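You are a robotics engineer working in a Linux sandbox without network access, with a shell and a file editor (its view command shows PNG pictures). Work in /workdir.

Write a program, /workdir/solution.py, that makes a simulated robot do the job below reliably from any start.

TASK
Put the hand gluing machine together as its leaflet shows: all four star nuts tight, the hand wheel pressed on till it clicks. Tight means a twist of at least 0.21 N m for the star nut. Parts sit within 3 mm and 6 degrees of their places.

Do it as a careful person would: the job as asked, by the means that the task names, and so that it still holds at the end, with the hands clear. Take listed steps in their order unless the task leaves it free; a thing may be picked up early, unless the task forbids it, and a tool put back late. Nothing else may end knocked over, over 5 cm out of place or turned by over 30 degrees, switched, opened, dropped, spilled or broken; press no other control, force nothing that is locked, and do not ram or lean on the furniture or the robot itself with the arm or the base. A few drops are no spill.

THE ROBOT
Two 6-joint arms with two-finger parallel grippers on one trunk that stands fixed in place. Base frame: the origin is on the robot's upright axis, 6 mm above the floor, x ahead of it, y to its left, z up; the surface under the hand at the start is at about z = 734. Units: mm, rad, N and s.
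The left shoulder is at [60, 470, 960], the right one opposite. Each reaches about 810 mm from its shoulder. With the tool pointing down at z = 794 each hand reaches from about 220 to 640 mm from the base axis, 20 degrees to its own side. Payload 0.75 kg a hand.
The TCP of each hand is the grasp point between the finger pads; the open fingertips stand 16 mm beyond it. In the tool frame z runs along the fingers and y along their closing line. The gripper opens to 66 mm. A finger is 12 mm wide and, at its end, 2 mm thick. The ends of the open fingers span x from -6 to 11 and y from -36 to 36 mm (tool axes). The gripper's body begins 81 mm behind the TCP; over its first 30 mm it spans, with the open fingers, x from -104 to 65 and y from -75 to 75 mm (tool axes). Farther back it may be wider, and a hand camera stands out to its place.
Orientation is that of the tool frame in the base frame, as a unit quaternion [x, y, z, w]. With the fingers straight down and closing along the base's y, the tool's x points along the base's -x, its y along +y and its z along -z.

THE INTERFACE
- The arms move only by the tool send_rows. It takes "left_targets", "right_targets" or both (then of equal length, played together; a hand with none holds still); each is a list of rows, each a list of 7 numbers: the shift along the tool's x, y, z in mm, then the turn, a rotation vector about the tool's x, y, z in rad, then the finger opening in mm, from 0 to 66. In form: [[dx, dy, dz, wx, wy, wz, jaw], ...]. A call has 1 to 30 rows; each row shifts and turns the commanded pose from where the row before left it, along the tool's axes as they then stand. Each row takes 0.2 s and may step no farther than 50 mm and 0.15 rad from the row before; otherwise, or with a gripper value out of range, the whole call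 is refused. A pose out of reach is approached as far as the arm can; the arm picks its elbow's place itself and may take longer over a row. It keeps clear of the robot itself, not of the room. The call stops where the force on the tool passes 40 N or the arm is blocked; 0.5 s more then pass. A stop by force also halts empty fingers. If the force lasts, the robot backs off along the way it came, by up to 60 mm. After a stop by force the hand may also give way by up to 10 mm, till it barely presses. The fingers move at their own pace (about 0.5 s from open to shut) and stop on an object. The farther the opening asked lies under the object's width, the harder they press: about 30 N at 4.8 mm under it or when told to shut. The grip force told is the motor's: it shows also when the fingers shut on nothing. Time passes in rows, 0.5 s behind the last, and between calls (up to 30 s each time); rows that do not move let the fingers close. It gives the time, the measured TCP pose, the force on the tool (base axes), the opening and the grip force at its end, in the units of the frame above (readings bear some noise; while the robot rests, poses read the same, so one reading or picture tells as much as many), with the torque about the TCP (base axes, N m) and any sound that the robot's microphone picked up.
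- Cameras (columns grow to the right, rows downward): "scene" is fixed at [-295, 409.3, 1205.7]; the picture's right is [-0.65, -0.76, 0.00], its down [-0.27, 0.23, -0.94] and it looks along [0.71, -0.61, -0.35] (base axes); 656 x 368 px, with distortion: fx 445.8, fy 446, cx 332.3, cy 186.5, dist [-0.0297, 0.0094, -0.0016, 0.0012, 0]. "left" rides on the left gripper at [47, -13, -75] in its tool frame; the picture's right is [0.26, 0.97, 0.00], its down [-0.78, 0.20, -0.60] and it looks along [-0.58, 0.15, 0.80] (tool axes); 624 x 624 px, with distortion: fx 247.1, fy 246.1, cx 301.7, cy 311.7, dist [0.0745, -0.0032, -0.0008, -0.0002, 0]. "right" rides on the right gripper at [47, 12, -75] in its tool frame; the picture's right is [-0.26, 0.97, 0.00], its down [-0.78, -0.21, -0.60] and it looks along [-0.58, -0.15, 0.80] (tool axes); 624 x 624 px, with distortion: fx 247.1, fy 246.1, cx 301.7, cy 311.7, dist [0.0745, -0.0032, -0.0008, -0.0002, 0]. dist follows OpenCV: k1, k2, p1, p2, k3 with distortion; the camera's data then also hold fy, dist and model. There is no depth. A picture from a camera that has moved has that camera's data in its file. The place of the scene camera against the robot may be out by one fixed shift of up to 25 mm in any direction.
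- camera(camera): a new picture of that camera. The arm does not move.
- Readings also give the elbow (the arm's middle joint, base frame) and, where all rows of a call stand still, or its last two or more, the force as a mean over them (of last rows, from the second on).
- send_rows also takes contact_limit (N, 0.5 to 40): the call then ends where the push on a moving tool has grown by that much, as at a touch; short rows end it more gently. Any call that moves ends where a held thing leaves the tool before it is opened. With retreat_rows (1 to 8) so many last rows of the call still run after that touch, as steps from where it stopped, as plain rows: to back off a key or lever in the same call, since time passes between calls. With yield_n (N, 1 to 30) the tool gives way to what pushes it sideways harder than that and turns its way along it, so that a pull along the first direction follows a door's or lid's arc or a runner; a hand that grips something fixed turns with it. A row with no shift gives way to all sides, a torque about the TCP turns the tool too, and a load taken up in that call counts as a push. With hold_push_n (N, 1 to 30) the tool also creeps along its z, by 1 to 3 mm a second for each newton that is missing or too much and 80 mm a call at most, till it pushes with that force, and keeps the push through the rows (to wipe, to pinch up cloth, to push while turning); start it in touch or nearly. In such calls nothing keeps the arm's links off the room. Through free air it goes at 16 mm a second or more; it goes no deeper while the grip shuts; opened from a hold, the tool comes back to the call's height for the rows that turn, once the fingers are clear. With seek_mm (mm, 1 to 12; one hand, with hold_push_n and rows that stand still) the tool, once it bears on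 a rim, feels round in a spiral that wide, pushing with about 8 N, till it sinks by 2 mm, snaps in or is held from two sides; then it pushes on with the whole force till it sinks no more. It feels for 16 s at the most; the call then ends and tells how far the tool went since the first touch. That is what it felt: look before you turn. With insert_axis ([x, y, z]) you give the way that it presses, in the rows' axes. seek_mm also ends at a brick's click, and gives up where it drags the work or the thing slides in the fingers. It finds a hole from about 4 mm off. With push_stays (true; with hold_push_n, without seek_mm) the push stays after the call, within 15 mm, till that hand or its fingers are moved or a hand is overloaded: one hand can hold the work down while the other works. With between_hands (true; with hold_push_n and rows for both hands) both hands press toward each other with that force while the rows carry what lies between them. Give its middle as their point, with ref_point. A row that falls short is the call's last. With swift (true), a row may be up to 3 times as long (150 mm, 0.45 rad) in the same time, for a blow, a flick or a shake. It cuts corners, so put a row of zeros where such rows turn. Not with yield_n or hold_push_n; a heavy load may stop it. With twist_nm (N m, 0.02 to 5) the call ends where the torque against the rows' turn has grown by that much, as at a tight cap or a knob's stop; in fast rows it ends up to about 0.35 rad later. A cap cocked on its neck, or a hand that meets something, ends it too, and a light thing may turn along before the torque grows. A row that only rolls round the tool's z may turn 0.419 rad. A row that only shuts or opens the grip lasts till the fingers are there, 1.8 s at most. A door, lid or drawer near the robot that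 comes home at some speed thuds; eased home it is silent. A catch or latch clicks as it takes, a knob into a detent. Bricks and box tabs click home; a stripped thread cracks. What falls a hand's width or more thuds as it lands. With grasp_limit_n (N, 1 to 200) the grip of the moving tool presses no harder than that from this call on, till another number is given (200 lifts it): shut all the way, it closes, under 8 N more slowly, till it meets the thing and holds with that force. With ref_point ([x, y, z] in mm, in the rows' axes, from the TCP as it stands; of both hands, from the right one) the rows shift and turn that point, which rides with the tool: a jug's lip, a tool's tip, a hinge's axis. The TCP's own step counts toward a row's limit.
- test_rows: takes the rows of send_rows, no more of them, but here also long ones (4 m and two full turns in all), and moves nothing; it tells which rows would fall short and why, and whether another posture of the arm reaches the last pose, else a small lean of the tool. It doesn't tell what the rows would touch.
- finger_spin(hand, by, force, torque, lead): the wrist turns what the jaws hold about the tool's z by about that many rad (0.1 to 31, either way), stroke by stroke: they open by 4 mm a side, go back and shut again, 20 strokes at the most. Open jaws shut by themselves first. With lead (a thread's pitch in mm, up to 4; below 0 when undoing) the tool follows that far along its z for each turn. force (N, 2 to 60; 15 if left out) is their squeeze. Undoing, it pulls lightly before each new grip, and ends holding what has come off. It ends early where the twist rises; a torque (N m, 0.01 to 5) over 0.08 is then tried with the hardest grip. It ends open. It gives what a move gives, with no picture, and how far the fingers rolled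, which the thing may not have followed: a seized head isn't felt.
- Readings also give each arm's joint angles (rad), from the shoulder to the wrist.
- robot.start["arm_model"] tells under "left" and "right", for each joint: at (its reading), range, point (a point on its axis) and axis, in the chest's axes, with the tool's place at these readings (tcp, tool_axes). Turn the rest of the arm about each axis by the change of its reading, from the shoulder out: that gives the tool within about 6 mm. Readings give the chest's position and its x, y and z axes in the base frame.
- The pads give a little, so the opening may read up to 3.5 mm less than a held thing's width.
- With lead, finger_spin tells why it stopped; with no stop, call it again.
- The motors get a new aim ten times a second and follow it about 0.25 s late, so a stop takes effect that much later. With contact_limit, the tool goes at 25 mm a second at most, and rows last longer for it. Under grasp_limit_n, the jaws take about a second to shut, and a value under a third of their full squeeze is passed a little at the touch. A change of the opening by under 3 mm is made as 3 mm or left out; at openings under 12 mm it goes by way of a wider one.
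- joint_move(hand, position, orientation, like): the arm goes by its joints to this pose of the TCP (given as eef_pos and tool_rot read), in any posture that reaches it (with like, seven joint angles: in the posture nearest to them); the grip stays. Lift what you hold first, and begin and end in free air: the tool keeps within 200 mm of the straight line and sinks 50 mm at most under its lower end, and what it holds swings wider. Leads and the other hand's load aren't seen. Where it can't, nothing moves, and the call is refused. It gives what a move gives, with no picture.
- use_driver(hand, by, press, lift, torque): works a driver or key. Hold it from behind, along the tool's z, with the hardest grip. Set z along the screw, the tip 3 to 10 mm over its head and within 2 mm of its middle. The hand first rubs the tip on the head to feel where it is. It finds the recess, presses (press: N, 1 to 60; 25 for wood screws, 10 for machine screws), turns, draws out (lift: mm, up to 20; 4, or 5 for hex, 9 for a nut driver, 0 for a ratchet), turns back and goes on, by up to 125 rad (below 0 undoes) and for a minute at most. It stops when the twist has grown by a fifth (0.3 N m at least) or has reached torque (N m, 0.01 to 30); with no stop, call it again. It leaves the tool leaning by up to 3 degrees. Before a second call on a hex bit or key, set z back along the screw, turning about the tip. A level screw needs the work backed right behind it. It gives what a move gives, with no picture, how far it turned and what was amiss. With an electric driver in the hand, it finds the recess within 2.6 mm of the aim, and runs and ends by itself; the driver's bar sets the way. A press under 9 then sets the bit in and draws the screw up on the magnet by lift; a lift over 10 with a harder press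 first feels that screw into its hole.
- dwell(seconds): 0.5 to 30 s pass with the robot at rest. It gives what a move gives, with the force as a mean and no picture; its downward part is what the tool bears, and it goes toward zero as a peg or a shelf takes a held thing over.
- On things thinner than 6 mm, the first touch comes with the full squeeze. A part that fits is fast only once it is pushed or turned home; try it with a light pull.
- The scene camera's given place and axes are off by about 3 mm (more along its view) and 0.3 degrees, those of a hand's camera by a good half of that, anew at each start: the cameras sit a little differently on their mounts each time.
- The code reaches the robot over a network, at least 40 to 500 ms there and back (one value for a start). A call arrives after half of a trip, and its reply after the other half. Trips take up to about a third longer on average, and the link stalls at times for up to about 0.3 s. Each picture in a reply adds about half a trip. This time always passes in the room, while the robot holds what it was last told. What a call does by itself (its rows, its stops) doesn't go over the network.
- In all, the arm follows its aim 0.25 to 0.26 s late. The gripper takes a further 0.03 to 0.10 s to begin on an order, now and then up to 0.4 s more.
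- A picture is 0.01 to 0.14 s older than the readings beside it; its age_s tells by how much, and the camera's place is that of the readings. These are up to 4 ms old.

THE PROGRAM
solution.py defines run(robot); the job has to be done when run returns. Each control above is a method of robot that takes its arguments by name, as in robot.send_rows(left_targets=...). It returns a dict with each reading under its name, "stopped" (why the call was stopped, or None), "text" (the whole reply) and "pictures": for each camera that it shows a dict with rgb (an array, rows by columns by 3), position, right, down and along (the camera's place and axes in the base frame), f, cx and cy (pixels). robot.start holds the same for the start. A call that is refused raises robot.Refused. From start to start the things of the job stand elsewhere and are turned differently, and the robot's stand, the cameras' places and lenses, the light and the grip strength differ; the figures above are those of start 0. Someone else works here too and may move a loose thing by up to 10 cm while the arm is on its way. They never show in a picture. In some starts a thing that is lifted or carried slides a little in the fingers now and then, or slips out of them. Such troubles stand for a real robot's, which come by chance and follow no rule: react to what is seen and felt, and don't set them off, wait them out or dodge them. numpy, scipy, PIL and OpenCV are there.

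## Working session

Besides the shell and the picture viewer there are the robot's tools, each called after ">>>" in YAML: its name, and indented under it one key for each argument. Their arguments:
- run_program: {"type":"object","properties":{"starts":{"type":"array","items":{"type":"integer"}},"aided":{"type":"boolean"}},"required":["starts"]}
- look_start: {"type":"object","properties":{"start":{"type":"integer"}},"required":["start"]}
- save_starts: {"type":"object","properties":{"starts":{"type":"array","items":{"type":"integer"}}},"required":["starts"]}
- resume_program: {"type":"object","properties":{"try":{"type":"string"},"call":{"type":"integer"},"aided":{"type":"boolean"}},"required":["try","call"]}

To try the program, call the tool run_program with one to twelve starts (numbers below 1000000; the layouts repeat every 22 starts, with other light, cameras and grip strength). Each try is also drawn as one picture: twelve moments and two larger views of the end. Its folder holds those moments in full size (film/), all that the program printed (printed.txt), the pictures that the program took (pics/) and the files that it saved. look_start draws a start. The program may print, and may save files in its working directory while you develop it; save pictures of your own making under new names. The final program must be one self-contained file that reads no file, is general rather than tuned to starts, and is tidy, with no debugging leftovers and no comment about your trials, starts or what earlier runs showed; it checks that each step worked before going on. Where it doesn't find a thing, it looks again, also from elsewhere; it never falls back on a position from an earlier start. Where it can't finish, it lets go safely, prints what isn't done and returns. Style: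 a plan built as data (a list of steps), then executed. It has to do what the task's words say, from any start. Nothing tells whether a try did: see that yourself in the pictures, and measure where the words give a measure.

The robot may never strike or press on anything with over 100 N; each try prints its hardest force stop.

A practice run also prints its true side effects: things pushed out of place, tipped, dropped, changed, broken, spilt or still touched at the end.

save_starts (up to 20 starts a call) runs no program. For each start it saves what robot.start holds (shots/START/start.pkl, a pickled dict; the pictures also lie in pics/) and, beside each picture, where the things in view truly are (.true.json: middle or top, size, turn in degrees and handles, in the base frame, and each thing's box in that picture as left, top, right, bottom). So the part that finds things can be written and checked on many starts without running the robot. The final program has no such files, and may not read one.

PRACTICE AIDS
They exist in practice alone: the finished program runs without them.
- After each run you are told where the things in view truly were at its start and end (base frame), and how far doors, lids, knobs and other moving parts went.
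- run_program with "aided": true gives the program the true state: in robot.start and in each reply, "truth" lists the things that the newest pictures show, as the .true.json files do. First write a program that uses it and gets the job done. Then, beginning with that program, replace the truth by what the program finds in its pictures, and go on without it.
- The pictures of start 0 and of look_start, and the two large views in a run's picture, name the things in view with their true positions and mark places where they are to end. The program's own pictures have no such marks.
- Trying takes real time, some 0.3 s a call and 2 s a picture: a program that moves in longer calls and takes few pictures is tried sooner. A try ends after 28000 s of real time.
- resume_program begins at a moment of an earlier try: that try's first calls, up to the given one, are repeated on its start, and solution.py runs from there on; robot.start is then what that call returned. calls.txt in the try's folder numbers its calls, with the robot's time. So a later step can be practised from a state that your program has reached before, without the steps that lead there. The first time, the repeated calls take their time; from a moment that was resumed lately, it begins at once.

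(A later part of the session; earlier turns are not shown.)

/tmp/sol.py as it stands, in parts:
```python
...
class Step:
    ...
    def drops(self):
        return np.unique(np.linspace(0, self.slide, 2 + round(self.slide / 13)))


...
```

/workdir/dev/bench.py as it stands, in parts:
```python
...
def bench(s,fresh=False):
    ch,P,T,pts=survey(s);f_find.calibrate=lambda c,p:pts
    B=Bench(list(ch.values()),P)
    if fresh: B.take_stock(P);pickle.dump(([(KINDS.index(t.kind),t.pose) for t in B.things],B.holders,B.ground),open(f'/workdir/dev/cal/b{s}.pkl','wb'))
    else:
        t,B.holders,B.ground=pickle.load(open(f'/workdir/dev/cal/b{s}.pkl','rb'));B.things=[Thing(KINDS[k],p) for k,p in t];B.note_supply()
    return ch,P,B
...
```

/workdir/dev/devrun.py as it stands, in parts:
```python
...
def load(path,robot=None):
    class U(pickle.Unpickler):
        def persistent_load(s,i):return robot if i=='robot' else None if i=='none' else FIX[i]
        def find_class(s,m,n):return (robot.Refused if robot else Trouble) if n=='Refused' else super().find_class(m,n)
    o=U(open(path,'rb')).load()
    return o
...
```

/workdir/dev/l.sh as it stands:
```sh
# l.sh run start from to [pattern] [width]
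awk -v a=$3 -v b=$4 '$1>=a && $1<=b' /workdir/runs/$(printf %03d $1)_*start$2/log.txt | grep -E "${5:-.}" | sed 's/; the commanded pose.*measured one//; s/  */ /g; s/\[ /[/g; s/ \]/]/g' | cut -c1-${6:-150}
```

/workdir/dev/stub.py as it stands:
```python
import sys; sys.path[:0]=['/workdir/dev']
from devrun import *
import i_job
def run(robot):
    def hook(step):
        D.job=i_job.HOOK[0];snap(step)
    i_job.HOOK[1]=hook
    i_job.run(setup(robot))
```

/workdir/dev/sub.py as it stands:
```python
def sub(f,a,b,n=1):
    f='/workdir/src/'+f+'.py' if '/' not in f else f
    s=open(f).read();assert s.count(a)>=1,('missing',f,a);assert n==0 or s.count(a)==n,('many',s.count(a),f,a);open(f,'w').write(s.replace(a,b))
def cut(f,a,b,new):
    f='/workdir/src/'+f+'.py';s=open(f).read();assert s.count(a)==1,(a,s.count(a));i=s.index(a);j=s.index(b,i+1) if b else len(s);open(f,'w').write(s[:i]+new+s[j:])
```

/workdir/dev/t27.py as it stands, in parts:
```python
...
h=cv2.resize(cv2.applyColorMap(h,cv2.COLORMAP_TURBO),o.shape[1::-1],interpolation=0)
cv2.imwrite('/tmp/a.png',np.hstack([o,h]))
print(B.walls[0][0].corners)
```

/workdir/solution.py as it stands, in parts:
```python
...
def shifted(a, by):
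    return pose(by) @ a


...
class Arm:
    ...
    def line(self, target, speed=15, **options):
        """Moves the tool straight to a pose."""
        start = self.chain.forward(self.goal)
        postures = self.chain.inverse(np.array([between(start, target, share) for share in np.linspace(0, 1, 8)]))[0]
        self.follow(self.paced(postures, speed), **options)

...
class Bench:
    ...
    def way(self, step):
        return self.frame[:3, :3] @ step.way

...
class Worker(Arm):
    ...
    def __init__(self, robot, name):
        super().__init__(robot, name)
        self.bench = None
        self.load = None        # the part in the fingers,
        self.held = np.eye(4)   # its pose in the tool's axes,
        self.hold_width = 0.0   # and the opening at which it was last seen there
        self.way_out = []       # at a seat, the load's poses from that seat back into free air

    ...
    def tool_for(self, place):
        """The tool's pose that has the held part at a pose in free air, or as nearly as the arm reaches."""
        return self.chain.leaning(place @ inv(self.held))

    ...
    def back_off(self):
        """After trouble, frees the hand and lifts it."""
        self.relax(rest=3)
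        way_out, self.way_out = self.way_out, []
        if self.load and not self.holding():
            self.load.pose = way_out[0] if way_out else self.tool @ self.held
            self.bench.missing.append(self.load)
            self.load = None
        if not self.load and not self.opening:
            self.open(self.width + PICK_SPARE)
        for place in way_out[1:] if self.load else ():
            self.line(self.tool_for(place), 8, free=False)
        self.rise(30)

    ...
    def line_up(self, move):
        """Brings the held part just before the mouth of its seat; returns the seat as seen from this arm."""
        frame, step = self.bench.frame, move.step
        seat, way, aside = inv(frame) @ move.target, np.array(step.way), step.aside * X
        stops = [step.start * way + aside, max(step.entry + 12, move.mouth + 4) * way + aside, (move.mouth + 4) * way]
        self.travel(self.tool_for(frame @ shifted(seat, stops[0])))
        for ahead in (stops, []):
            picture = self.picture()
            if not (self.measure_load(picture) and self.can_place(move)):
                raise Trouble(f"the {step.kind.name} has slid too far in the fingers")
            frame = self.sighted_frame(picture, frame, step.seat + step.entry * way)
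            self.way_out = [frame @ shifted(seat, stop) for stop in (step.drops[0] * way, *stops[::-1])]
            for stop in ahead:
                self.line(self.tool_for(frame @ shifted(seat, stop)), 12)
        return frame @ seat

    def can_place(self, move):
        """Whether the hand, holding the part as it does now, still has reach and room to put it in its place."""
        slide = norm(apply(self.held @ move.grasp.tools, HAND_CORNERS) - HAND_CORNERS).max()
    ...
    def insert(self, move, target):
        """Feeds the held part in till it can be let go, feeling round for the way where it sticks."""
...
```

```bash
cd /workdir/dev; cat > /tmp/e.py <<'E'
from sub import *
sub('h_work','''        self.way_out = []       # at a seat, the load's poses from that seat back into free air''',
'''        self.way_out = []       # near a seat, the tool's poses from there back into free air''')
sub('h_work','''            self.load.pose = way_out[0] if way_out else self.tool @ self.held
''','''            if not way_out:
                self.load.pose = self.tool @ self.held
''')
sub('h_work','''        for place in way_out[1:] if self.load else ():
            self.line(self.tool_for(place), 8, free=False)
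''','''        for tool in way_out if self.load else ():
            self.line(tool, 8, free=False)
''')
sub('h_work','''        for ahead in (stops, []):''','''        self.load.pose = shifted(move.target, step.drops[0] * self.bench.way(step))
        for ahead in (stops, []):''')
sub('h_work','''            self.way_out = [frame @ shifted(seat, stop) for stop in (step.drops[0] * way, *stops[::-1])]
            for stop in ahead:
                self.line(self.tool_for(frame @ shifted(seat, stop)), 12)
        return frame @ seat
''','''            for stop in ahead:
                self.way_out.insert(0, self.tool_for(frame @ shifted(seat, stop)))
                self.line(self.way_out[0], 12)
        self.way_out.insert(0, self.tool_for(frame @ shifted(seat, stops[-1])))
        return frame @ seat
''')
E
PYTHONPATH=.:$PYTHONPATH python /tmp/e.py; cp stub.py ../solution.py; cd ..; OMP_NUM_THREADS=1 python -c "import solution"; tail -3 runs/036_start309/calls.txt; ls runs/036_start309/pics | tail -50 | grep png | tr '\n' ' '
```

```text
1651 3042.5 s send_rows
1652 3042.7 s camera
1653 3049.2 s send_rows
633_right.png 635_right.png 639_right.png 642_right.png 646_right.png 653_right.png 658_left.png 660_left.png 664_left.png 667_left.png 673_left.png 677_right.png 679_right.png 683_right.png 686_right.png 690_right.png 698_right.png 701_right.png 703_right.png 709_right.png 712_right.png 716_right.png 728_right.png 731_right.png 733_right.png 
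```

```bash
cd /workdir/dev; cat > /tmp/e.py <<'E'
from sub import *
sub('h_work','''            for stop in ahead:
                self.way_out.insert(0, self.tool_for(frame @ shifted(seat, stop)))
                self.line(self.way_out[0], 12)
''','''            for tool in [self.tool_for(frame @ shifted(seat, stop)) for stop in ahead]:
                self.line(tool, 12)
                self.way_out.insert(0, tool)
''')
E
PYTHONPATH=.:$PYTHONPATH python /tmp/e.py; cd ..; OMP_NUM_THREADS=1 python -c "import solution"; python - <<'E'
import cv2,numpy as np,glob
ims=[]
for s in (300,301,302,303,305,306,307,308,309):
    f=sorted(glob.glob(f'/workdir/runs/036_start{s}/film/*.png'))[-1];im=cv2.imread(f);h,w=im.shape[:2]
    c=im[int(h*.35):int(h*.9),int(w*.3):int(w*.72)];c=cv2.resize(c,(420,310),interpolation=cv2.INTER_CUBIC);cv2.putText(c,str(s),(5,20),0,.7,(0,255,255),2);ims.append(c)
cv2.imwrite('/tmp/a.png',np.vstack([np.hstack(ims[i:i+3]) for i in (0,3,6)]));print(h,w)
E
```

```text
400 640
```

View /tmp/a.png

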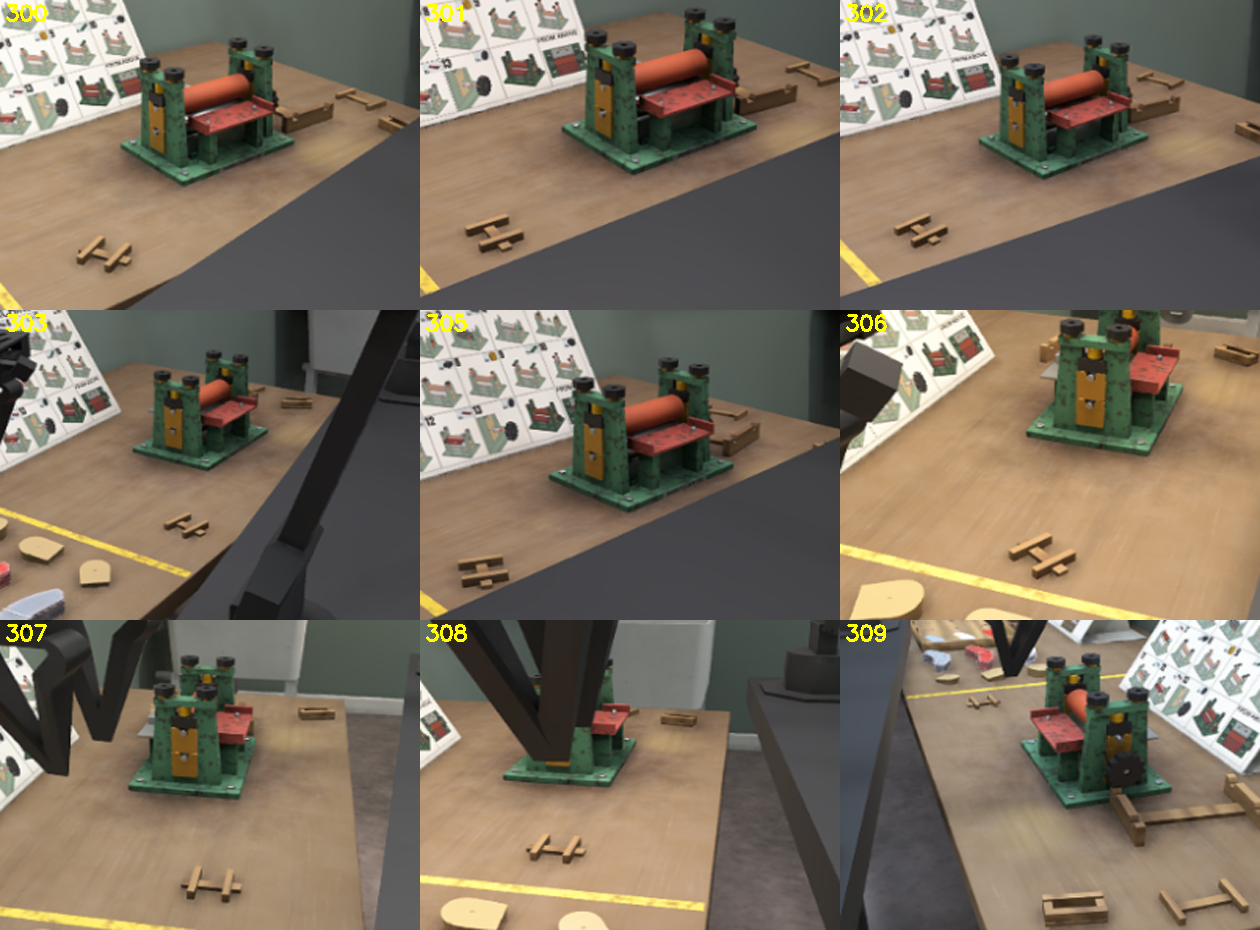

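>>> run_program:
  starts: [300,301,305,307,309,112,135,117,183,121,178]
  aided: true

```text
start 300: the program ran to its end; ended at 2260 s after 1089 calls; force stops 0; side effects: none; picture: runs/038_start300/film.png
truly, at the start (base frame, mm): small glue trough middle [332.0, -181.0, 749.0], turned -103.0 degrees; steel glue roller middle [492.0, -361.0, 758.0], turned 79.0 degrees; rubber top roller middle [465.0, -429.0, 758.0], turned 79.0 degrees; bearing block middle [500.0, -65.0, 751.0], turned -103.0 degrees; bearing block middle [619.0, -76.0, 751.0], turned -86.0 degrees; pressure pad middle [481.0, -6.0, 744.0], turned -18.0 degrees; rubber spring middle [550.0, -200.0, 739.0], turned 98.0 degrees; bridge bar middle [599.0, 73.0, 736.0], turned -72.0 degrees; bearing block middle [416.0, -1.0, 751.0], turned -113.0 degrees; bearing block middle [546.0, 12.0, 751.0], turned -86.0 degrees; pressure pad middle [440.0, -62.0, 744.0], turned -108.0 degrees; rubber spring middle [585.0, -163.0, 739.0], turned 153.0 degrees; bridge bar middle [449.0, 205.0, 736.0], turned -108.0 degrees; feed plate middle [350.0, 101.0, 752.0], turned 17.0 degrees; stripper comb middle [376.0, -530.0, 752.0], turned -12.0 degrees; star nut middle [356.0, -62.0, 740.0], turned 53.0 degrees
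truly, at the end (base frame, mm): small glue trough middle [458.0, -202.0, 761.0], turned -100.0 degrees; steel glue roller middle [456.0, -212.0, 790.0], turned -10.0 degrees; rubber top roller middle [458.0, -201.0, 830.0], turned 171.0 degrees; bearing block middle [444.0, -283.0, 818.0], turned -99.0 degrees; bearing block middle [471.0, -118.0, 818.0], turned -100.0 degrees; pressure pad middle [444.0, -283.0, 851.0], turned 81.0 degrees; rubber spring middle [444.0, -284.0, 864.0], turned 83.0 degrees; bridge bar middle [444.0, -284.0, 878.0], turned -100.0 degrees; bearing block middle [472.0, -118.0, 777.0], turned -100.0 degrees; bearing block middle [444.0, -284.0, 777.0], turned -99.0 degrees; pressure pad middle [472.0, -119.0, 851.0], turned -100.0 degrees; rubber spring middle [472.0, -118.0, 864.0], turned 81.0 degrees; bridge bar middle [472.0, -118.0, 878.0], turned 81.0 degrees; feed plate middle [410.0, -193.0, 813.0], turned -100.0 degrees; stripper comb middle [505.0, -209.0, 813.0], turned 80.0 degrees; star nut middle [443.0, -113.0, 892.0], turned -74.0 degrees
rubber spring on the left pad: the rubber spring is not where it was
bridge bar on the right studs: the bridge bar is not where it was
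The machine is put together.

start 301: the program ran to its end; ended at 2135 s after 1215 calls; force stops 0; side effects: none; picture: runs/038_start301/film.png
truly, at the start (base frame, mm): small glue trough middle [319.0, -130.0, 759.0], turned -87.0 degrees; steel glue roller middle [501.0, -346.0, 768.0], turned 85.0 degrees; rubber top roller middle [481.0, -416.0, 768.0], turned 85.0 degrees; bearing block middle [445.0, -40.0, 761.0], turned -94.0 degrees; bearing block middle [557.0, -23.0, 761.0], turned -100.0 degrees; pressure pad middle [596.0, -185.0, 755.0], turned -143.0 degrees; rubber spring middle [376.0, -42.0, 749.0], turned 22.0 degrees; bridge bar middle [491.0, 73.0, 746.0], turned -108.0 degrees; bearing block middle [475.0, 13.0, 761.0], turned -73.0 degrees; bearing block middle [594.0, 26.0, 761.0], turned -80.0 degrees; pressure pad middle [542.0, -131.0, 755.0], turned 178.0 degrees; rubber spring middle [302.0, -290.0, 749.0], turned 49.0 degrees; bridge bar middle [533.0, 148.0, 746.0], turned 61.0 degrees; feed plate middle [332.0, 109.0, 762.0], turned -3.0 degrees; stripper comb middle [444.0, -532.0, 762.0], turned -5.0 degrees; star nut middle [238.0, -117.0, 750.0], turned -93.0 degrees
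truly, at the end (base frame, mm): small glue trough middle [433.0, -198.0, 771.0], turned -89.0 degrees; steel glue roller middle [433.0, -209.0, 800.0], turned -179.0 degrees; rubber top roller middle [433.0, -198.0, 841.0], turned -179.0 degrees; bearing block middle [434.0, -282.0, 787.0], turned -89.0 degrees; bearing block middle [432.0, -113.0, 828.0], turned -90.0 degrees; pressure pad middle [432.0, -113.0, 862.0], turned 91.0 degrees; rubber spring middle [434.0, -282.0, 874.0], turned -146.0 degrees; bridge bar middle [434.0, -282.0, 888.0], turned 91.0 degrees; bearing block middle [432.0, -113.0, 787.0], turned -89.0 degrees; bearing block middle [433.0, -281.0, 828.0], turned 91.0 degrees; pressure pad middle [434.0, -282.0, 862.0], turned -89.0 degrees; rubber spring middle [432.0, -113.0, 874.0], turned 167.0 degrees; bridge bar middle [432.0, -113.0, 888.0], turned 90.0 degrees; feed plate middle [384.0, -197.0, 823.0], turned -89.0 degrees; stripper comb middle [481.0, -197.0, 823.0], turned 91.0 degrees; star nut middle [462.0, -281.0, 902.0], turned 0.0 degrees
bearing block low in the right slot: the left arm was stopped: stopped in row 6 (left hand): the held thing left the tool; the commanded pose is now the measured one
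trough between its locators: the right arm was stopped: stopped in row 6 (right hand): the held thing left the tool; the commanded pose is now the measured one
bearing block high in the left slot: the right arm was stopped: stopped in row 8 (right hand): the held thing left the tool; the commanded pose is now the measured one
The machine is put together.

start 305: the program ran to its end; ended at 2299 s after 1133 calls; force stops 0; side effects: none; picture: runs/038_start305/film.png
truly, at the start (base frame, mm): small glue trough middle [272.0, -209.0, 759.0], turned -69.0 degrees; steel glue roller middle [470.0, -319.0, 768.0], turned 101.0 degrees; rubber top roller middle [471.0, -392.0, 768.0], turned 101.0 degrees; bearing block middle [312.0, -25.0, 761.0], turned -92.0 degrees; bearing block middle [565.0, -44.0, 761.0], turned -104.0 degrees; pressure pad middle [299.0, -76.0, 755.0], turned -45.0 degrees; rubber spring middle [531.0, -190.0, 749.0], turned 0.0 degrees; bridge bar middle [498.0, 75.0, 746.0], turned -101.0 degrees; bearing block middle [509.0, -35.0, 761.0], turned -108.0 degrees; bearing block middle [440.0, 5.0, 761.0], turned -103.0 degrees; pressure pad middle [379.0, -36.0, 755.0], turned -62.0 degrees; rubber spring middle [565.0, -155.0, 749.0], turned 27.0 degrees; bridge bar middle [515.0, 188.0, 746.0], turned 94.0 degrees; feed plate middle [332.0, 151.0, 762.0], turned -27.0 degrees; stripper comb middle [512.0, -493.0, 762.0], turned 14.0 degrees; star nut middle [306.0, 41.0, 750.0], turned 22.0 degrees
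truly, at the end (base frame, mm): small glue trough middle [411.0, -176.0, 771.0], turned -90.0 degrees; steel glue roller middle [411.0, -188.0, 800.0], turned 180.0 degrees; rubber top roller middle [411.0, -178.0, 841.0], turned 180.0 degrees; bearing block middle [411.0, -92.0, 787.0], turned -90.0 degrees; bearing block middle [411.0, -261.0, 828.0], turned -90.0 degrees; pressure pad middle [410.0, -92.0, 862.0], turned -90.0 degrees; rubber spring middle [410.0, -92.0, 874.0], turned -70.0 degrees; bridge bar middle [410.0, -261.0, 888.0], turned 90.0 degrees; bearing block middle [411.0, -92.0, 828.0], turned 90.0 degrees; bearing block middle [410.0, -261.0, 787.0], turned 90.0 degrees; pressure pad middle [410.0, -260.0, 862.0], turned 90.0 degrees; rubber spring middle [410.0, -260.0, 874.0], turned 144.0 degrees; bridge bar middle [410.0, -94.0, 888.0], turned 90.0 degrees; feed plate middle [362.0, -177.0, 823.0], turned -90.0 degrees; stripper comb middle [459.0, -177.0, 823.0], turned 90.0 degrees; star nut middle [382.0, -93.0, 902.0], turned -13.0 degrees
star nut tight on the front right stud: the star nut is not where it was
The machine is put together.

start 307: the program ran to its end; ended at 2785 s after 1606 calls; force stops 0; side effects: none; picture: runs/038_start307/film.png
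truly, at the start (base frame, mm): small glue trough middle [325.0, -150.0, 749.0], turned -73.0 degrees; steel glue roller middle [523.0, -246.0, 758.0], turned 113.0 degrees; rubber top roller middle [540.0, -318.0, 758.0], turned 113.0 degrees; bearing block middle [438.0, 33.0, 751.0], turned -103.0 degrees; bearing block middle [584.0, 38.0, 751.0], turned -64.0 degrees; pressure pad middle [595.0, -15.0, 745.0], turned 84.0 degrees; rubber spring middle [649.0, -56.0, 739.0], turned 180.0 degrees; bridge bar middle [636.0, 86.0, 736.0], turned -177.0 degrees; bearing block middle [408.0, 104.0, 751.0], turned -99.0 degrees; bearing block middle [526.0, 18.0, 751.0], turned -91.0 degrees; pressure pad middle [288.0, 118.0, 745.0], turned 94.0 degrees; rubber spring middle [498.0, 224.0, 739.0], turned -17.0 degrees; bridge bar middle [540.0, 149.0, 736.0], turned 47.0 degrees; feed plate middle [347.0, 190.0, 752.0], turned 10.0 degrees; stripper comb middle [604.0, -438.0, 752.0], turned 2.0 degrees; star nut middle [316.0, 62.0, 740.0], turned -69.0 degrees
truly, at the end (base frame, mm): small glue trough middle [471.0, -114.0, 761.0], turned -81.0 degrees; steel glue roller middle [473.0, -127.0, 790.0], turned -172.0 degrees; rubber top roller middle [471.0, -115.0, 831.0], turned -171.0 degrees; bearing block middle [483.0, -199.0, 777.0], turned -82.0 degrees; bearing block middle [458.0, -33.0, 818.0], turned 99.0 degrees; pressure pad middle [483.0, -200.0, 852.0], turned 98.0 degrees; rubber spring middle [458.0, -32.0, 864.0], turned 49.0 degrees; bridge bar middle [483.0, -200.0, 878.0], turned 98.0 degrees; bearing block middle [459.0, -33.0, 777.0], turned -82.0 degrees; bearing block middle [483.0, -199.0, 818.0], turned 99.0 degrees; pressure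 pad middle [458.0, -33.0, 852.0], turned 98.0 degrees; rubber spring middle [483.0, -199.0, 864.0], turned -102.0 degrees; bridge bar middle [458.0, -34.0, 878.0], turned -82.0 degrees; feed plate middle [423.0, -124.0, 813.0], turned -82.0 degrees; stripper comb middle [518.0, -110.0, 813.0], turned 98.0 degrees; star nut middle [430.0, -37.0, 892.0], turned -54.0 degrees
steel roller in the lower blocks: the fingers did not get round the steel roller
feed plate on the front pins: the right arm was stopped: stopped in row 7 (right hand): the arm was blocked; the commanded pose is now the measured one
feed plate on the front pins: the right arm was stopped: stopped in row 6 (right hand): the arm was blocked; the commanded pose is now the measured one
The machine is put together.

start 309: the program ran to its end; ended at 1011 s after 560 calls; force stops 0; side effects: none; picture: runs/038_start309/film.png
truly, at the start (base frame, mm): small glue trough middle [312.0, -134.0, 750.0], turned -75.0 degrees; steel glue roller middle [588.0, -252.0, 759.0], turned 88.0 degrees; rubber top roller middle [573.0, -324.0, 759.0], turned 88.0 degrees; bearing block middle [491.0, 36.0, 753.0], turned -118.0 degrees; bearing block middle [572.0, 76.0, 753.0], turned -62.0 degrees; pressure pad middle [455.0, 213.0, 746.0], turned -154.0 degrees; rubber spring middle [553.0, -7.0, 741.0], turned 51.0 degrees; bridge bar middle [463.0, 100.0, 737.0], turned -91.0 degrees; bearing block middle [353.0, 111.0, 753.0], turned -110.0 degrees; bearing block middle [561.0, 131.0, 753.0], turned -70.0 degrees; pressure pad middle [531.0, 186.0, 746.0], turned -25.0 degrees; rubber spring middle [257.0, -11.0, 741.0], turned 6.0 degrees; bridge bar middle [359.0, 265.0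, 737.0], turned 110.0 degrees; feed plate middle [329.0, 183.0, 753.0], turned 13.0 degrees; stripper comb middle [526.0, -452.0, 753.0], turned 8.0 degrees; star nut middle [380.0, 59.0, 741.0], turned 78.0 degrees
truly, at the end (base frame, mm): small glue trough middle [476.0, -114.0, 762.0], turned -80.0 degrees; steel glue roller middle [479.0, -126.0, 791.0], turned 10.0 degrees; rubber top roller middle [476.0, -114.0, 832.0], turned -171.0 degrees; bearing block middle [490.0, -196.0, 779.0], turned 100.0 degrees; bearing block middle [490.0, -196.0, 819.0], turned 100.0 degrees; pressure pad middle [462.0, -30.0, 853.0], turned 100.0 degrees; rubber spring middle [352.0, -100.0, 741.0], turned 14.0 degrees; bridge bar middle [463.0, 100.0, 737.0], turned -91.0 degrees; bearing block middle [462.0, -29.0, 819.0], turned -81.0 degrees; pressure pad middle [490.0, -195.0, 853.0], turned -80.0 degrees; rubber spring middle [462.0, -30.0, 866.0], turned 154.0 degrees; bridge bar middle [359.0, 265.0, 737.0], turned 110.0 degrees; feed plate middle [329.0, 183.0, 753.0], turned 13.0 degrees; stripper comb middle [526.0, -452.0, 753.0], turned 8.0 degrees; star nut middle [380.0, 59.0, 741.0], turned 78.0 degrees; star nut middle [306.0, 18.0, 741.0], turned -70.0 degrees
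rubber spring on the right pad: the rubber spring is not where it was
rubber spring on the right pad: there is no free way for the arm
rubber spring on the right pad: there is no free way for the arm
rubber spring on the right pad: there is no free way for the arm
rubber spring on the right pad: there is no free way for the arm
rubber spring on the right pad: there is no free way for the arm
rubber spring on the right pad: there is no free way for the arm
rubber spring on the right pad: there is no free way for the arm
rubber spring on the right pad: there is no free way for the arm
rubber spring on the right pad: there is no free way for the arm
Stopping: too many tries
Not done: rubber spring on the right pad
Not done: bridge bar on the left studs
Not done: bridge bar on the right studs
Not done: star nut tight on the rear left stud
Not done: star nut tight on the front left stud
Not done: star nut tight on the rear right stud
Not done: star nut tight on the front right stud
Not done: stripper comb on the rear pins
Not done: feed plate on the front pins
Not done: hand wheel clicked onto the shaft

start 112: the program ran to its end; ended at 1615 s after 919 calls; force stops 0; side effects: none; picture: runs/038_start112/film.png
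truly, at the start (base frame, mm): small glue trough middle [272.0, -353.0, 753.0], turned -100.0 degrees; steel glue roller middle [487.0, -495.0, 762.0], turned 94.0 degrees; rubber top roller middle [479.0, -567.0, 762.0], turned 94.0 degrees; bearing block middle [438.0, -215.0, 756.0], turned -88.0 degrees; bearing block middle [575.0, -235.0, 756.0], turned -112.0 degrees; pressure pad middle [359.0, -5.0, 749.0], turned 119.0 degrees; rubber spring middle [486.0, -186.0, 744.0], turned 158.0 degrees; bridge bar middle [542.0, -98.0, 740.0], turned 117.0 degrees; bearing block middle [558.0, -183.0, 756.0], turned -81.0 degrees; bearing block middle [445.0, -105.0, 756.0], turned -75.0 degrees; pressure pad middle [374.0, -218.0, 749.0], turned 156.0 degrees; rubber spring middle [579.0, -413.0, 744.0], turned -14.0 degrees; bridge bar middle [549.0, 23.0, 740.0], turned 134.0 degrees; feed plate middle [304.0, -103.0, 756.0], turned -1.0 degrees; stripper comb middle [506.0, -691.0, 756.0], turned -6.0 degrees; star nut middle [524.0, -377.0, 744.0], turned 55.0 degrees
truly, at the end (base frame, mm): small glue trough middle [428.0, -354.0, 765.0], turned 91.0 degrees; steel glue roller middle [429.0, -364.0, 794.0], turned -180.0 degrees; rubber top roller middle [430.0, -355.0, 835.0], turned -179.0 degrees; bearing block middle [430.0, -437.0, 822.0], turned 91.0 degrees; bearing block middle [430.0, -437.0, 782.0], turned 90.0 degrees; pressure pad middle [428.0, -269.0, 856.0], turned 91.0 degrees; rubber spring middle [428.0, -269.0, 869.0], turned 128.0 degrees; bridge bar middle [429.0, -270.0, 882.0], turned 91.0 degrees; bearing block middle [429.0, -269.0, 822.0], turned -89.0 degrees; bearing block middle [429.0, -269.0, 782.0], turned -89.0 degrees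; rubber spring middle [430.0, -437.0, 869.0], turned -159.0 degrees; bridge bar middle [430.0, -436.0, 882.0], turned 91.0 degrees; feed plate middle [380.0, -353.0, 817.0], turned -89.0 degrees; stripper comb middle [478.0, -353.0, 817.0], turned 90.0 degrees; star nut middle [401.0, -437.0, 896.0], turned 145.0 degrees; star nut middle [399.0, -269.0, 896.0], turned 146.0 degrees
The machine is put together.

start 135: the program ran to its end; ended at 2206 s after 1208 calls; force stops 0; side effects: none; picture: runs/038_start135/film.png
truly, at the start (base frame, mm): small glue trough middle [246.0, -239.0, 753.0], turned -92.0 degrees; steel glue roller middle [425.0, -365.0, 762.0], turned 77.0 degrees; rubber top roller middle [396.0, -432.0, 762.0], turned 77.0 degrees; bearing block middle [477.0, -43.0, 755.0], turned -95.0 degrees; bearing block middle [541.0, -44.0, 755.0], turned -103.0 degrees; pressure pad middle [362.0, 58.0, 748.0], turned -159.0 degrees; rubber spring middle [603.0, 91.0, 743.0], turned 83.0 degrees; bridge bar middle [533.0, 94.0, 740.0], turned 135.0 degrees; bearing block middle [460.0, 25.0, 755.0], turned -111.0 degrees; bearing block middle [599.0, -9.0, 755.0], turned -95.0 degrees; pressure pad middle [589.0, -80.0, 748.0], turned -102.0 degrees; rubber spring middle [537.0, -83.0, 743.0], turned -119.0 degrees; bridge bar middle [447.0, 192.0, 740.0], turned -100.0 degrees; feed plate middle [418.0, 123.0, 756.0], turned -2.0 degrees; stripper comb middle [435.0, -535.0, 756.0], turned 0.0 degrees; star nut middle [408.0, -46.0, 744.0], turned 67.0 degrees
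truly, at the end (base frame, mm): small glue trough middle [430.0, -211.0, 765.0], turned 80.0 degrees; steel glue roller middle [428.0, -221.0, 794.0], turned -11.0 degrees; rubber top roller middle [430.0, -212.0, 834.0], turned 169.0 degrees; bearing block middle [446.0, -127.0, 781.0], turned -101.0 degrees; bearing block middle [446.0, -127.0, 822.0], turned -101.0 degrees; pressure pad middle [446.0, -127.0, 855.0], turned 79.0 degrees; rubber spring middle [446.0, -127.0, 868.0], turned -97.0 degrees; bridge bar middle [415.0, -292.0, 882.0], turned 80.0 degrees; bearing block middle [414.0, -293.0, 781.0], turned 79.0 degrees; bearing block middle [415.0, -293.0, 822.0], turned -101.0 degrees; pressure pad middle [415.0, -293.0, 855.0], turned 79.0 degrees; rubber spring middle [415.0, -293.0, 868.0], turned -30.0 degrees; bridge bar middle [446.0, -127.0, 882.0], turned 79.0 degrees; feed plate middle [382.0, -202.0, 817.0], turned -100.0 degrees; stripper comb middle [478.0, -219.0, 817.0], turned 80.0 degrees; star nut middle [417.0, -122.0, 896.0], turned 29.0 degrees
bearing block low in the right slot: the right arm was stopped: stopped in row 4 (right hand): the held thing left the tool; the commanded pose is now the measured one
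trough between its locators: the trough has slid too far in the fingers
star nut tight on the front left stud: the star nut is not where it was
hand wheel clicked onto the shaft: the fingers did not get round the hand wheel
hand wheel clicked onto the shaft: the fingers did not get round the hand wheel
The machine is put together.

start 117: the program ran to its end; ended at 2786 s after 1350 calls; force stops 0; side effects: none; picture: runs/038_start117/film.png
truly, at the start (base frame, mm): small glue trough middle [329.0, -151.0, 765.0], turned -68.0 degrees; steel glue roller middle [566.0, -266.0, 774.0], turned 102.0 degrees; rubber top roller middle [568.0, -339.0, 774.0], turned 102.0 degrees; bearing block middle [458.0, 34.0, 768.0], turned -89.0 degrees; bearing block middle [532.0, 31.0, 768.0], turned -64.0 degrees; pressure pad middle [503.0, 258.0, 761.0], turned 87.0 degrees; rubber spring middle [418.0, 205.0, 755.0], turned -86.0 degrees; bridge bar middle [584.0, -113.0, 752.0], turned -61.0 degrees; bearing block middle [446.0, 125.0, 768.0], turned -75.0 degrees; bearing block middle [458.0, -9.0, 768.0], turned -89.0 degrees; pressure pad middle [372.0, -4.0, 761.0], turned 3.0 degrees; rubber spring middle [606.0, -59.0, 755.0], turned -176.0 degrees; bridge bar middle [376.0, 247.0, 752.0], turned 90.0 degrees; feed plate middle [313.0, 104.0, 768.0], turned 35.0 degrees; stripper comb middle [564.0, -453.0, 768.0], turned 4.0 degrees; star nut middle [292.0, -24.0, 756.0], turned -55.0 degrees
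truly, at the end (base frame, mm): small glue trough middle [460.0, -144.0, 777.0], turned -83.0 degrees; steel glue roller middle [463.0, -154.0, 806.0], turned 7.0 degrees; rubber top roller middle [461.0, -143.0, 847.0], turned -173.0 degrees; bearing block middle [471.0, -226.0, 794.0], turned -83.0 degrees; bearing block middle [450.0, -59.0, 834.0], turned 97.0 degrees; pressure pad middle [471.0, -226.0, 868.0], turned 97.0 degrees; rubber spring middle [451.0, -60.0, 881.0], turned 115.0 degrees; bridge bar middle [451.0, -59.0, 894.0], turned -84.0 degrees; bearing block middle [451.0, -59.0, 794.0], turned -83.0 degrees; bearing block middle [472.0, -226.0, 834.0], turned 97.0 degrees; pressure pad middle [451.0, -60.0, 868.0], turned -83.0 degrees; rubber spring middle [471.0, -225.0, 881.0], turned 136.0 degrees; bridge bar middle [472.0, -226.0, 894.0], turned -83.0 degrees; feed plate middle [413.0, -148.0, 829.0], turned -83.0 degrees; stripper comb middle [509.0, -137.0, 829.0], turned 97.0 degrees; star nut middle [500.0, -222.0, 908.0], turned -99.0 degrees
trough between its locators: the right arm was stopped: stopped in row 7 (right hand): the held thing left the tool; the commanded pose is now the measured one
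bridge bar on the left studs: the right arm was stopped: stopped in row 6 (right hand): the held thing left the tool; the commanded pose is now the measured one
bridge bar on the right studs: the left arm was stopped: stopped in row 6 (left hand): the held thing left the tool; the commanded pose is now the measured one
The machine is put together.

start 183: the program ran to its end; ended at 2008 s after 1083 calls; force stops 0; side effects: none; picture: runs/038_start183/film.png
truly, at the start (base frame, mm): small glue trough middle [341.0, -250.0, 763.0], turned -68.0 degrees; steel glue roller middle [578.0, -365.0, 772.0], turned 102.0 degrees; rubber top roller middle [580.0, -438.0, 772.0], turned 102.0 degrees; bearing block middle [470.0, -65.0, 766.0], turned -89.0 degrees; bearing block middle [544.0, -68.0, 766.0], turned -64.0 degrees; pressure pad middle [515.0, 158.0, 759.0], turned 87.0 degrees; rubber spring middle [430.0, 105.0, 753.0], turned -86.0 degrees; bridge bar middle [596.0, -213.0, 750.0], turned -61.0 degrees; bearing block middle [458.0, 25.0, 766.0], turned -75.0 degrees; bearing block middle [470.0, -108.0, 766.0], turned -89.0 degrees; pressure pad middle [384.0, -104.0, 759.0], turned 3.0 degrees; rubber spring middle [618.0, -159.0, 753.0], turned -176.0 degrees; bridge bar middle [388.0, 147.0, 750.0], turned 90.0 degrees; feed plate middle [326.0, 5.0, 766.0], turned 35.0 degrees; stripper comb middle [576.0, -552.0, 766.0], turned 4.0 degrees; star nut middle [304.0, -123.0, 754.0], turned -55.0 degrees
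truly, at the end (base frame, mm): small glue trough middle [472.0, -242.0, 775.0], turned -83.0 degrees; steel glue roller middle [474.0, -253.0, 804.0], turned 7.0 degrees; rubber top roller middle [473.0, -243.0, 845.0], turned -173.0 degrees; bearing block middle [463.0, -159.0, 832.0], turned -83.0 degrees; bearing block middle [483.0, -325.0, 792.0], turned -83.0 degrees; pressure pad middle [483.0, -325.0, 866.0], turned -83.0 degrees; rubber spring middle [482.0, -325.0, 879.0], turned -134.0 degrees; bridge bar middle [463.0, -159.0, 892.0], turned 97.0 degrees; bearing block middle [463.0, -158.0, 792.0], turned -83.0 degrees; bearing block middle [483.0, -325.0, 832.0], turned 97.0 degrees; pressure pad middle [462.0, -158.0, 866.0], turned 97.0 degrees; rubber spring middle [462.0, -158.0, 879.0], turned 134.0 degrees; bridge bar middle [484.0, -325.0, 892.0], turned 97.0 degrees; feed plate middle [424.0, -248.0, 827.0], turned -83.0 degrees; stripper comb middle [522.0, -236.0, 827.0], turned 97.0 degrees; star nut middle [434.0, -162.0, 906.0], turned -173.0 degrees
trough between its locators: the trough has slid too far in the fingers
trough between its locators: the trough is not where it was
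trough between its locators: the trough does not sit right
The machine is put together.

start 121: the program ran to its end; ended at 2216 s after 1242 calls; force stops 0; side effects: none; picture: runs/038_start121/film.png
truly, at the start (base frame, mm): small glue trough middle [314.0, -104.0, 765.0], turned -99.0 degrees; steel glue roller middle [587.0, -332.0, 774.0], turned 93.0 degrees; rubber top roller middle [578.0, -404.0, 774.0], turned 93.0 degrees; bearing block middle [434.0, -66.0, 768.0], turned -100.0 degrees; bearing block middle [597.0, -68.0, 768.0], turned -105.0 degrees; pressure pad middle [324.0, 208.0, 761.0], turned 5.0 degrees; rubber spring middle [617.0, -6.0, 755.0], turned -34.0 degrees; bridge bar middle [563.0, 74.0, 752.0], turned -6.0 degrees; bearing block middle [490.0, 2.0, 768.0], turned -79.0 degrees; bearing block middle [509.0, -47.0, 768.0], turned -88.0 degrees; pressure pad middle [431.0, 32.0, 761.0], turned 179.0 degrees; rubber spring middle [546.0, -190.0, 755.0], turned 120.0 degrees; bridge bar middle [625.0, 196.0, 752.0], turned 22.0 degrees; feed plate middle [329.0, 140.0, 768.0], turned 0.0 degrees; stripper comb middle [485.0, -500.0, 768.0], turned 6.0 degrees; star nut middle [596.0, -237.0, 756.0], turned 93.0 degrees
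truly, at the end (base frame, mm): small glue trough middle [449.0, -199.0, 777.0], turned -92.0 degrees; steel glue roller middle [450.0, -209.0, 806.0], turned 178.0 degrees; rubber top roller middle [450.0, -197.0, 847.0], turned 178.0 degrees; bearing block middle [447.0, -281.0, 794.0], turned -92.0 degrees; bearing block middle [453.0, -113.0, 834.0], turned -92.0 degrees; pressure pad middle [446.0, -282.0, 868.0], turned 88.0 degrees; rubber spring middle [445.0, -282.0, 881.0], turned -56.0 degrees; bridge bar middle [448.0, -281.0, 894.0], turned -92.0 degrees; bearing block middle [453.0, -113.0, 794.0], turned -92.0 degrees; bearing block middle [447.0, -282.0, 834.0], turned 88.0 degrees; pressure pad middle [453.0, -114.0, 868.0], turned 88.0 degrees; rubber spring middle [452.0, -114.0, 881.0], turned -49.0 degrees; bridge bar middle [452.0, -113.0, 894.0], turned -92.0 degrees; feed plate middle [401.0, -196.0, 829.0], turned -91.0 degrees; stripper comb middle [498.0, -200.0, 829.0], turned 88.0 degrees; star nut middle [476.0, -283.0, 908.0], turned 149.0 degrees
steel roller in the lower blocks: the steel roller stuck on its way in
steel roller in the lower blocks: the steel roller is not where it was
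rubber spring on the right pad: the rubber spring is not where it was
stripper comb on the rear pins: the right arm was stopped: stopped in row 6 (right hand): the held thing left the tool; the commanded pose is now the measured one
The machine is put together.

start 178: the program ran to its end; ended at 1903 s after 1021 calls; force stops 0; side effects: none; picture: runs/038_start178/film.png
truly, at the start (base frame, mm): small glue trough middle [271.0, -253.0, 757.0], turned -100.0 degrees; steel glue roller middle [486.0, -395.0, 766.0], turned 94.0 degrees; rubber top roller middle [478.0, -467.0, 766.0], turned 94.0 degrees; bearing block middle [437.0, -115.0, 759.0], turned -88.0 degrees; bearing block middle [574.0, -135.0, 759.0], turned -112.0 degrees; pressure pad middle [358.0, 95.0, 752.0], turned 119.0 degrees; rubber spring middle [485.0, -86.0, 747.0], turned 158.0 degrees; bridge bar middle [541.0, 2.0, 744.0], turned 117.0 degrees; bearing block middle [557.0, -83.0, 759.0], turned -81.0 degrees; bearing block middle [444.0, -5.0, 759.0], turned -75.0 degrees; pressure pad middle [373.0, -118.0, 752.0], turned 156.0 degrees; rubber spring middle [578.0, -313.0, 747.0], turned -14.0 degrees; bridge bar middle [548.0, 123.0, 744.0], turned 134.0 degrees; feed plate middle [303.0, -3.0, 760.0], turned -1.0 degrees; stripper comb middle [505.0, -591.0, 760.0], turned -6.0 degrees; star nut middle [523.0, -277.0, 748.0], turned 55.0 degrees
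truly, at the end (base frame, mm): small glue trough middle [428.0, -253.0, 769.0], turned 90.0 degrees; steel glue roller middle [428.0, -264.0, 798.0], turned -179.0 degrees; rubber top roller middle [428.0, -254.0, 838.0], turned -179.0 degrees; bearing block middle [429.0, -337.0, 825.0], turned 91.0 degrees; bearing block middle [427.0, -169.0, 825.0], turned 91.0 degrees; pressure pad middle [429.0, -337.0, 859.0], turned 91.0 degrees; rubber spring middle [429.0, -337.0, 872.0], turned 21.0 degrees; bridge bar middle [428.0, -169.0, 886.0], turned 90.0 degrees; bearing block middle [429.0, -337.0, 785.0], turned 90.0 degrees; bearing block middle [428.0, -169.0, 785.0], turned 91.0 degrees; pressure pad middle [428.0, -169.0, 859.0], turned -89.0 degrees; rubber spring middle [428.0, -168.0, 872.0], turned -158.0 degrees; bridge bar middle [428.0, -338.0, 886.0], turned -89.0 degrees; feed plate middle [380.0, -253.0, 821.0], turned -89.0 degrees; stripper comb middle [477.0, -253.0, 821.0], turned 91.0 degrees; star nut middle [400.0, -337.0, 900.0], turned 143.0 degrees
The machine is put together.
```

```bash
cd /workdir/dev; bash l.sh 38 309 505 560 'MOVE|TROUBLE|gripped|in hand|SEAT|STOP|SEARCH|measure' 170 | head -40; echo; bash l.sh 38 307 100 1606 'MOVE (steel|feed)|TROUBLE|STOP' 190; echo; bash l.sh 38 135 1050 1606 'MOVE|TROUBLE|STOP' 190; echo;  bash l.sh 38 121 100 1606 'MOVE (steel|strip)|TROUBLE|STOP|SEARCH' 190
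```

```text
 508 gripped 17.1 21.0 [0.2 -0.1 0.6 -0.2 0.3 0.]
 510 in hand [0.6 -0.8 2.5 0.2 0.3 0.1] 0.79 
 513 in hand [-0.1 -0.1 0.6 0.1 1. 0.1] 0.75 
 520 measure rubber spring [0.4 -0.6 0.6 -0.1 -0. -0.] 0.81
 521 MOVE rubber spring on the right pad right cost 1.6 drop 0 [0. -3.5 23. -0. -0. -90.] t 883.7
 524 measure rubber spring [-0.6 -1.9 0. -0. -0. 0.2] 0.07
 524 TROUBLE the rubber spring is not where it was
 541 SEARCH rubber spring [274.2 -66.4 737.5] [355. -100.6 737.8] [0. -0.1 10.] 0.88 0.52
 541 MOVE rubber spring on the right pad right cost 3.1 drop 0 [0. -5.4 22.2 7.9 7.9 -89.8] t 969.6
 541 TROUBLE there is no free way for the arm
 543 MOVE rubber spring on the right pad right cost 3.9 drop 0 [0. 3.5 25. -23.5 -23.5 -87.8] t 978.0
 543 TROUBLE there is no free way for the arm
 545 MOVE rubber spring on the right pad right cost 4.5 drop 0 [0. 11. 19.7 -31.3 31.3 86.] t 981.6
 545 TROUBLE there is no free way for the arm
 547 MOVE rubber spring on the right pad right cost 5.3 drop 0 [0. -5.4 22.2 7.9 7.9 -89.8] t 985.2
 547 TROUBLE there is no free way for the arm
 549 MOVE rubber spring on the right pad right cost 5.6 drop 0 [0. 3.5 25. -23.5 -23.5 -87.8] t 988.9
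 549 TROUBLE there is no free way for the arm
 551 MOVE rubber spring on the right pad right cost 6.5 drop 0 [0. 11. 19.7 -31.3 31.3 86.] t 992.4
 551 TROUBLE there is no free way for the arm
 553 MOVE rubber spring on the right pad right cost 7.1 drop 0 [0. 3.5 25. -23.5 -23.5 -87.8] t 996.0
 553 TROUBLE there is no free way for the arm
 555 MOVE rubber spring on the right pad right cost 7.8 drop 0 [0. -5.4 22.2 7.9 7.9 -89.8] t 999.6
 555 TROUBLE there is no free way for the arm
 557 MOVE rubber spring on the right pad right cost 8.4 drop 0 [0. 6.2 21.8 -39. -39. -83.7] t 1003.3
 557 TROUBLE there is no free way for the arm

 219 MOVE steel roller in the lower blocks right cost 6.8 drop 0 [0. -14.5 11.5 -15.7 -15.7 -89.] t 397.4
 228 TROUBLE the fingers did not get round the steel roller
 230 MOVE steel roller in the lower blocks right cost 7.2 drop 0 [0. 15.4 10.2 -7.9 7.9 89.8] t 418.1
 892 STOP stopped in row 12 (right hand): the torque grew by the amount asked [1.8, 3.6, 5.9] 28.9 [486.6 -38.6 906.7]
1235 STOP stopped in row 6 (right hand): the torque grew by the amount asked [-3.9, -3.4, -5.3] 27.8 [434.2 -47.9 904.5]
1338 STOP stopped in row 17 (right hand): the torque grew by the amount asked [-0.7, -1.3, -0.4] 28.1 [513.9 -202.9 905.8]
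1468 STOP stopped in row 3 (right hand): the torque grew by the amount asked [2.4, 1.9, 4.6] 28.1 [457.3 -210.5 904.3]
1507 MOVE feed plate on the front pins right cost 4.9 drop 4 [-24.5 61.6 19.8 46.6 -0. -173.9] t 2631.7
1520 STOP stopped in row 7 (right hand): the arm was blocked [-3.4, -7.9, -1.9] 4.4 [297. 126. 773.7]
1520 TROUBLE the right arm was stopped: stopped in row 7 (right hand): the arm was blocked
1525 STOP stopped in row 6 (right hand): the arm was blocked [1.4, 4.2, -2.3] 4.4 [317.9 115.1 846.7]
1525 TROUBLE the right arm was stopped: stopped in row 6 (right hand): the arm was blocked
1539 MOVE feed plate on the front pins right cost 2.3 drop 0 [-14.5 61.6 23.4 0. -10. 0.] t 2683.7

1070 STOP stopped in row 7 (right hand): the torque grew by the amount asked [3.3, -0.2, 1.5] 28.2 [392.9 -281.7 906.7]
1078 MOVE stripper comb on the rear pins right cost 1.9 drop 0 [14. 3.5 23. 0. 0. 90.] t 2019.2
1105 MOVE feed plate on the front pins right cost 4.2 drop 0 [-24.5 61.6 19.8 46.6 -0. -173.9] t 2057.7
1135 MOVE hand wheel clicked onto the shaft right cost 2.0 drop 4 [0. -0.5 11.5 15.7 -15.7 89.] t 2106.6
1144 TROUBLE the fingers did not get round the hand wheel
1146 MOVE hand wheel clicked onto the shaft right cost 6.2 drop 4 [0. -1.2 13.4 15.7 -15.7 89.] t 2123.3
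1156 TROUBLE the fingers did not get round the hand wheel
1158 MOVE hand wheel clicked onto the shaft right cost 7.2 drop 4 [1.9 -7.7 10.9 7.9 23.5 -90.5] t 2136.7

 148 MOVE steel roller in the lower blocks right cost 2.6 drop 0 [0. -6.2 13.4 -7.9 -7.9 -89.8] t 259.0
 181 TROUBLE the steel roller stuck on its way in
 198 TROUBLE the steel roller is not where it was
 211 SEARCH steel roller [298. -81.4 766.9] [296.6 -80.4 766.7] [2.4 -0. 9.7] 0.64 0.48
 211 MOVE steel roller in the lower blocks right cost 2.7 drop 0 [0. 6.2 13.4 7.9 -7.9 89.8] t 370.4
 512 TROUBLE the rubber spring is not where it was
 531 SEARCH rubber spring [309.6 -95.3 754.4] [310.8 -101. 755.3] [-0. -0.1 10.] 0.90 0.71
 760 STOP stopped in row 20 (right hand): the torque grew by the amount asked [4.2, 3.7, 4.1] 28.1 [482.7 -119.8 920.1]
 780 STOP stopped in row 3 (right hand): the torque grew by the amount asked [4.3, 3.3, 1.3] 28.1 [483.7 -119.5 921.5]
 886 STOP stopped in row 8 (right hand): the torque grew by the amount asked [-1.3, 0.4, 0.0] 29.0 [423.8 -114.7 917.7]
 981 STOP stopped in row 11 (right hand): the torque grew by the amount asked [-2.0, -1.9, 0.1] 28.3 [474.5 -289. 918.8]
 995 STOP stopped in row 2 (right hand): the torque grew by the amount asked [0.5, -0.1, 0.0] 28.8 [477. -287.6 922.2]
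1108 STOP stopped in row 9 (right hand): the torque grew by the amount asked [0.6, 0.2, 6.6] 28.1 [417.9 -284. 919.2]
1118 MOVE stripper comb on the rear pins right cost 1.8 drop 0 [14. 4.2 24.8 -2.4 2.4 90.] t 2025.8
1127 STOP stopped in row 6 (right hand): the held thing left the tool [-1.4, 0.5, 0.1] 0.0 [492.3 -523.3 818.6]
1127 TROUBLE the right arm was stopped: stopped in row 6 (right hand): the held thing left the tool
1142 SEARCH stripper comb [491.6 -504.9 793.3] [482.1 -516.1 768.] [0. 0. 10.] 0.77 0.60
1142 MOVE stripper comb on the rear pins right cost 3.3 drop 4 [17.5 0. 25.5 0. 0. 0.] t 2069.5
```

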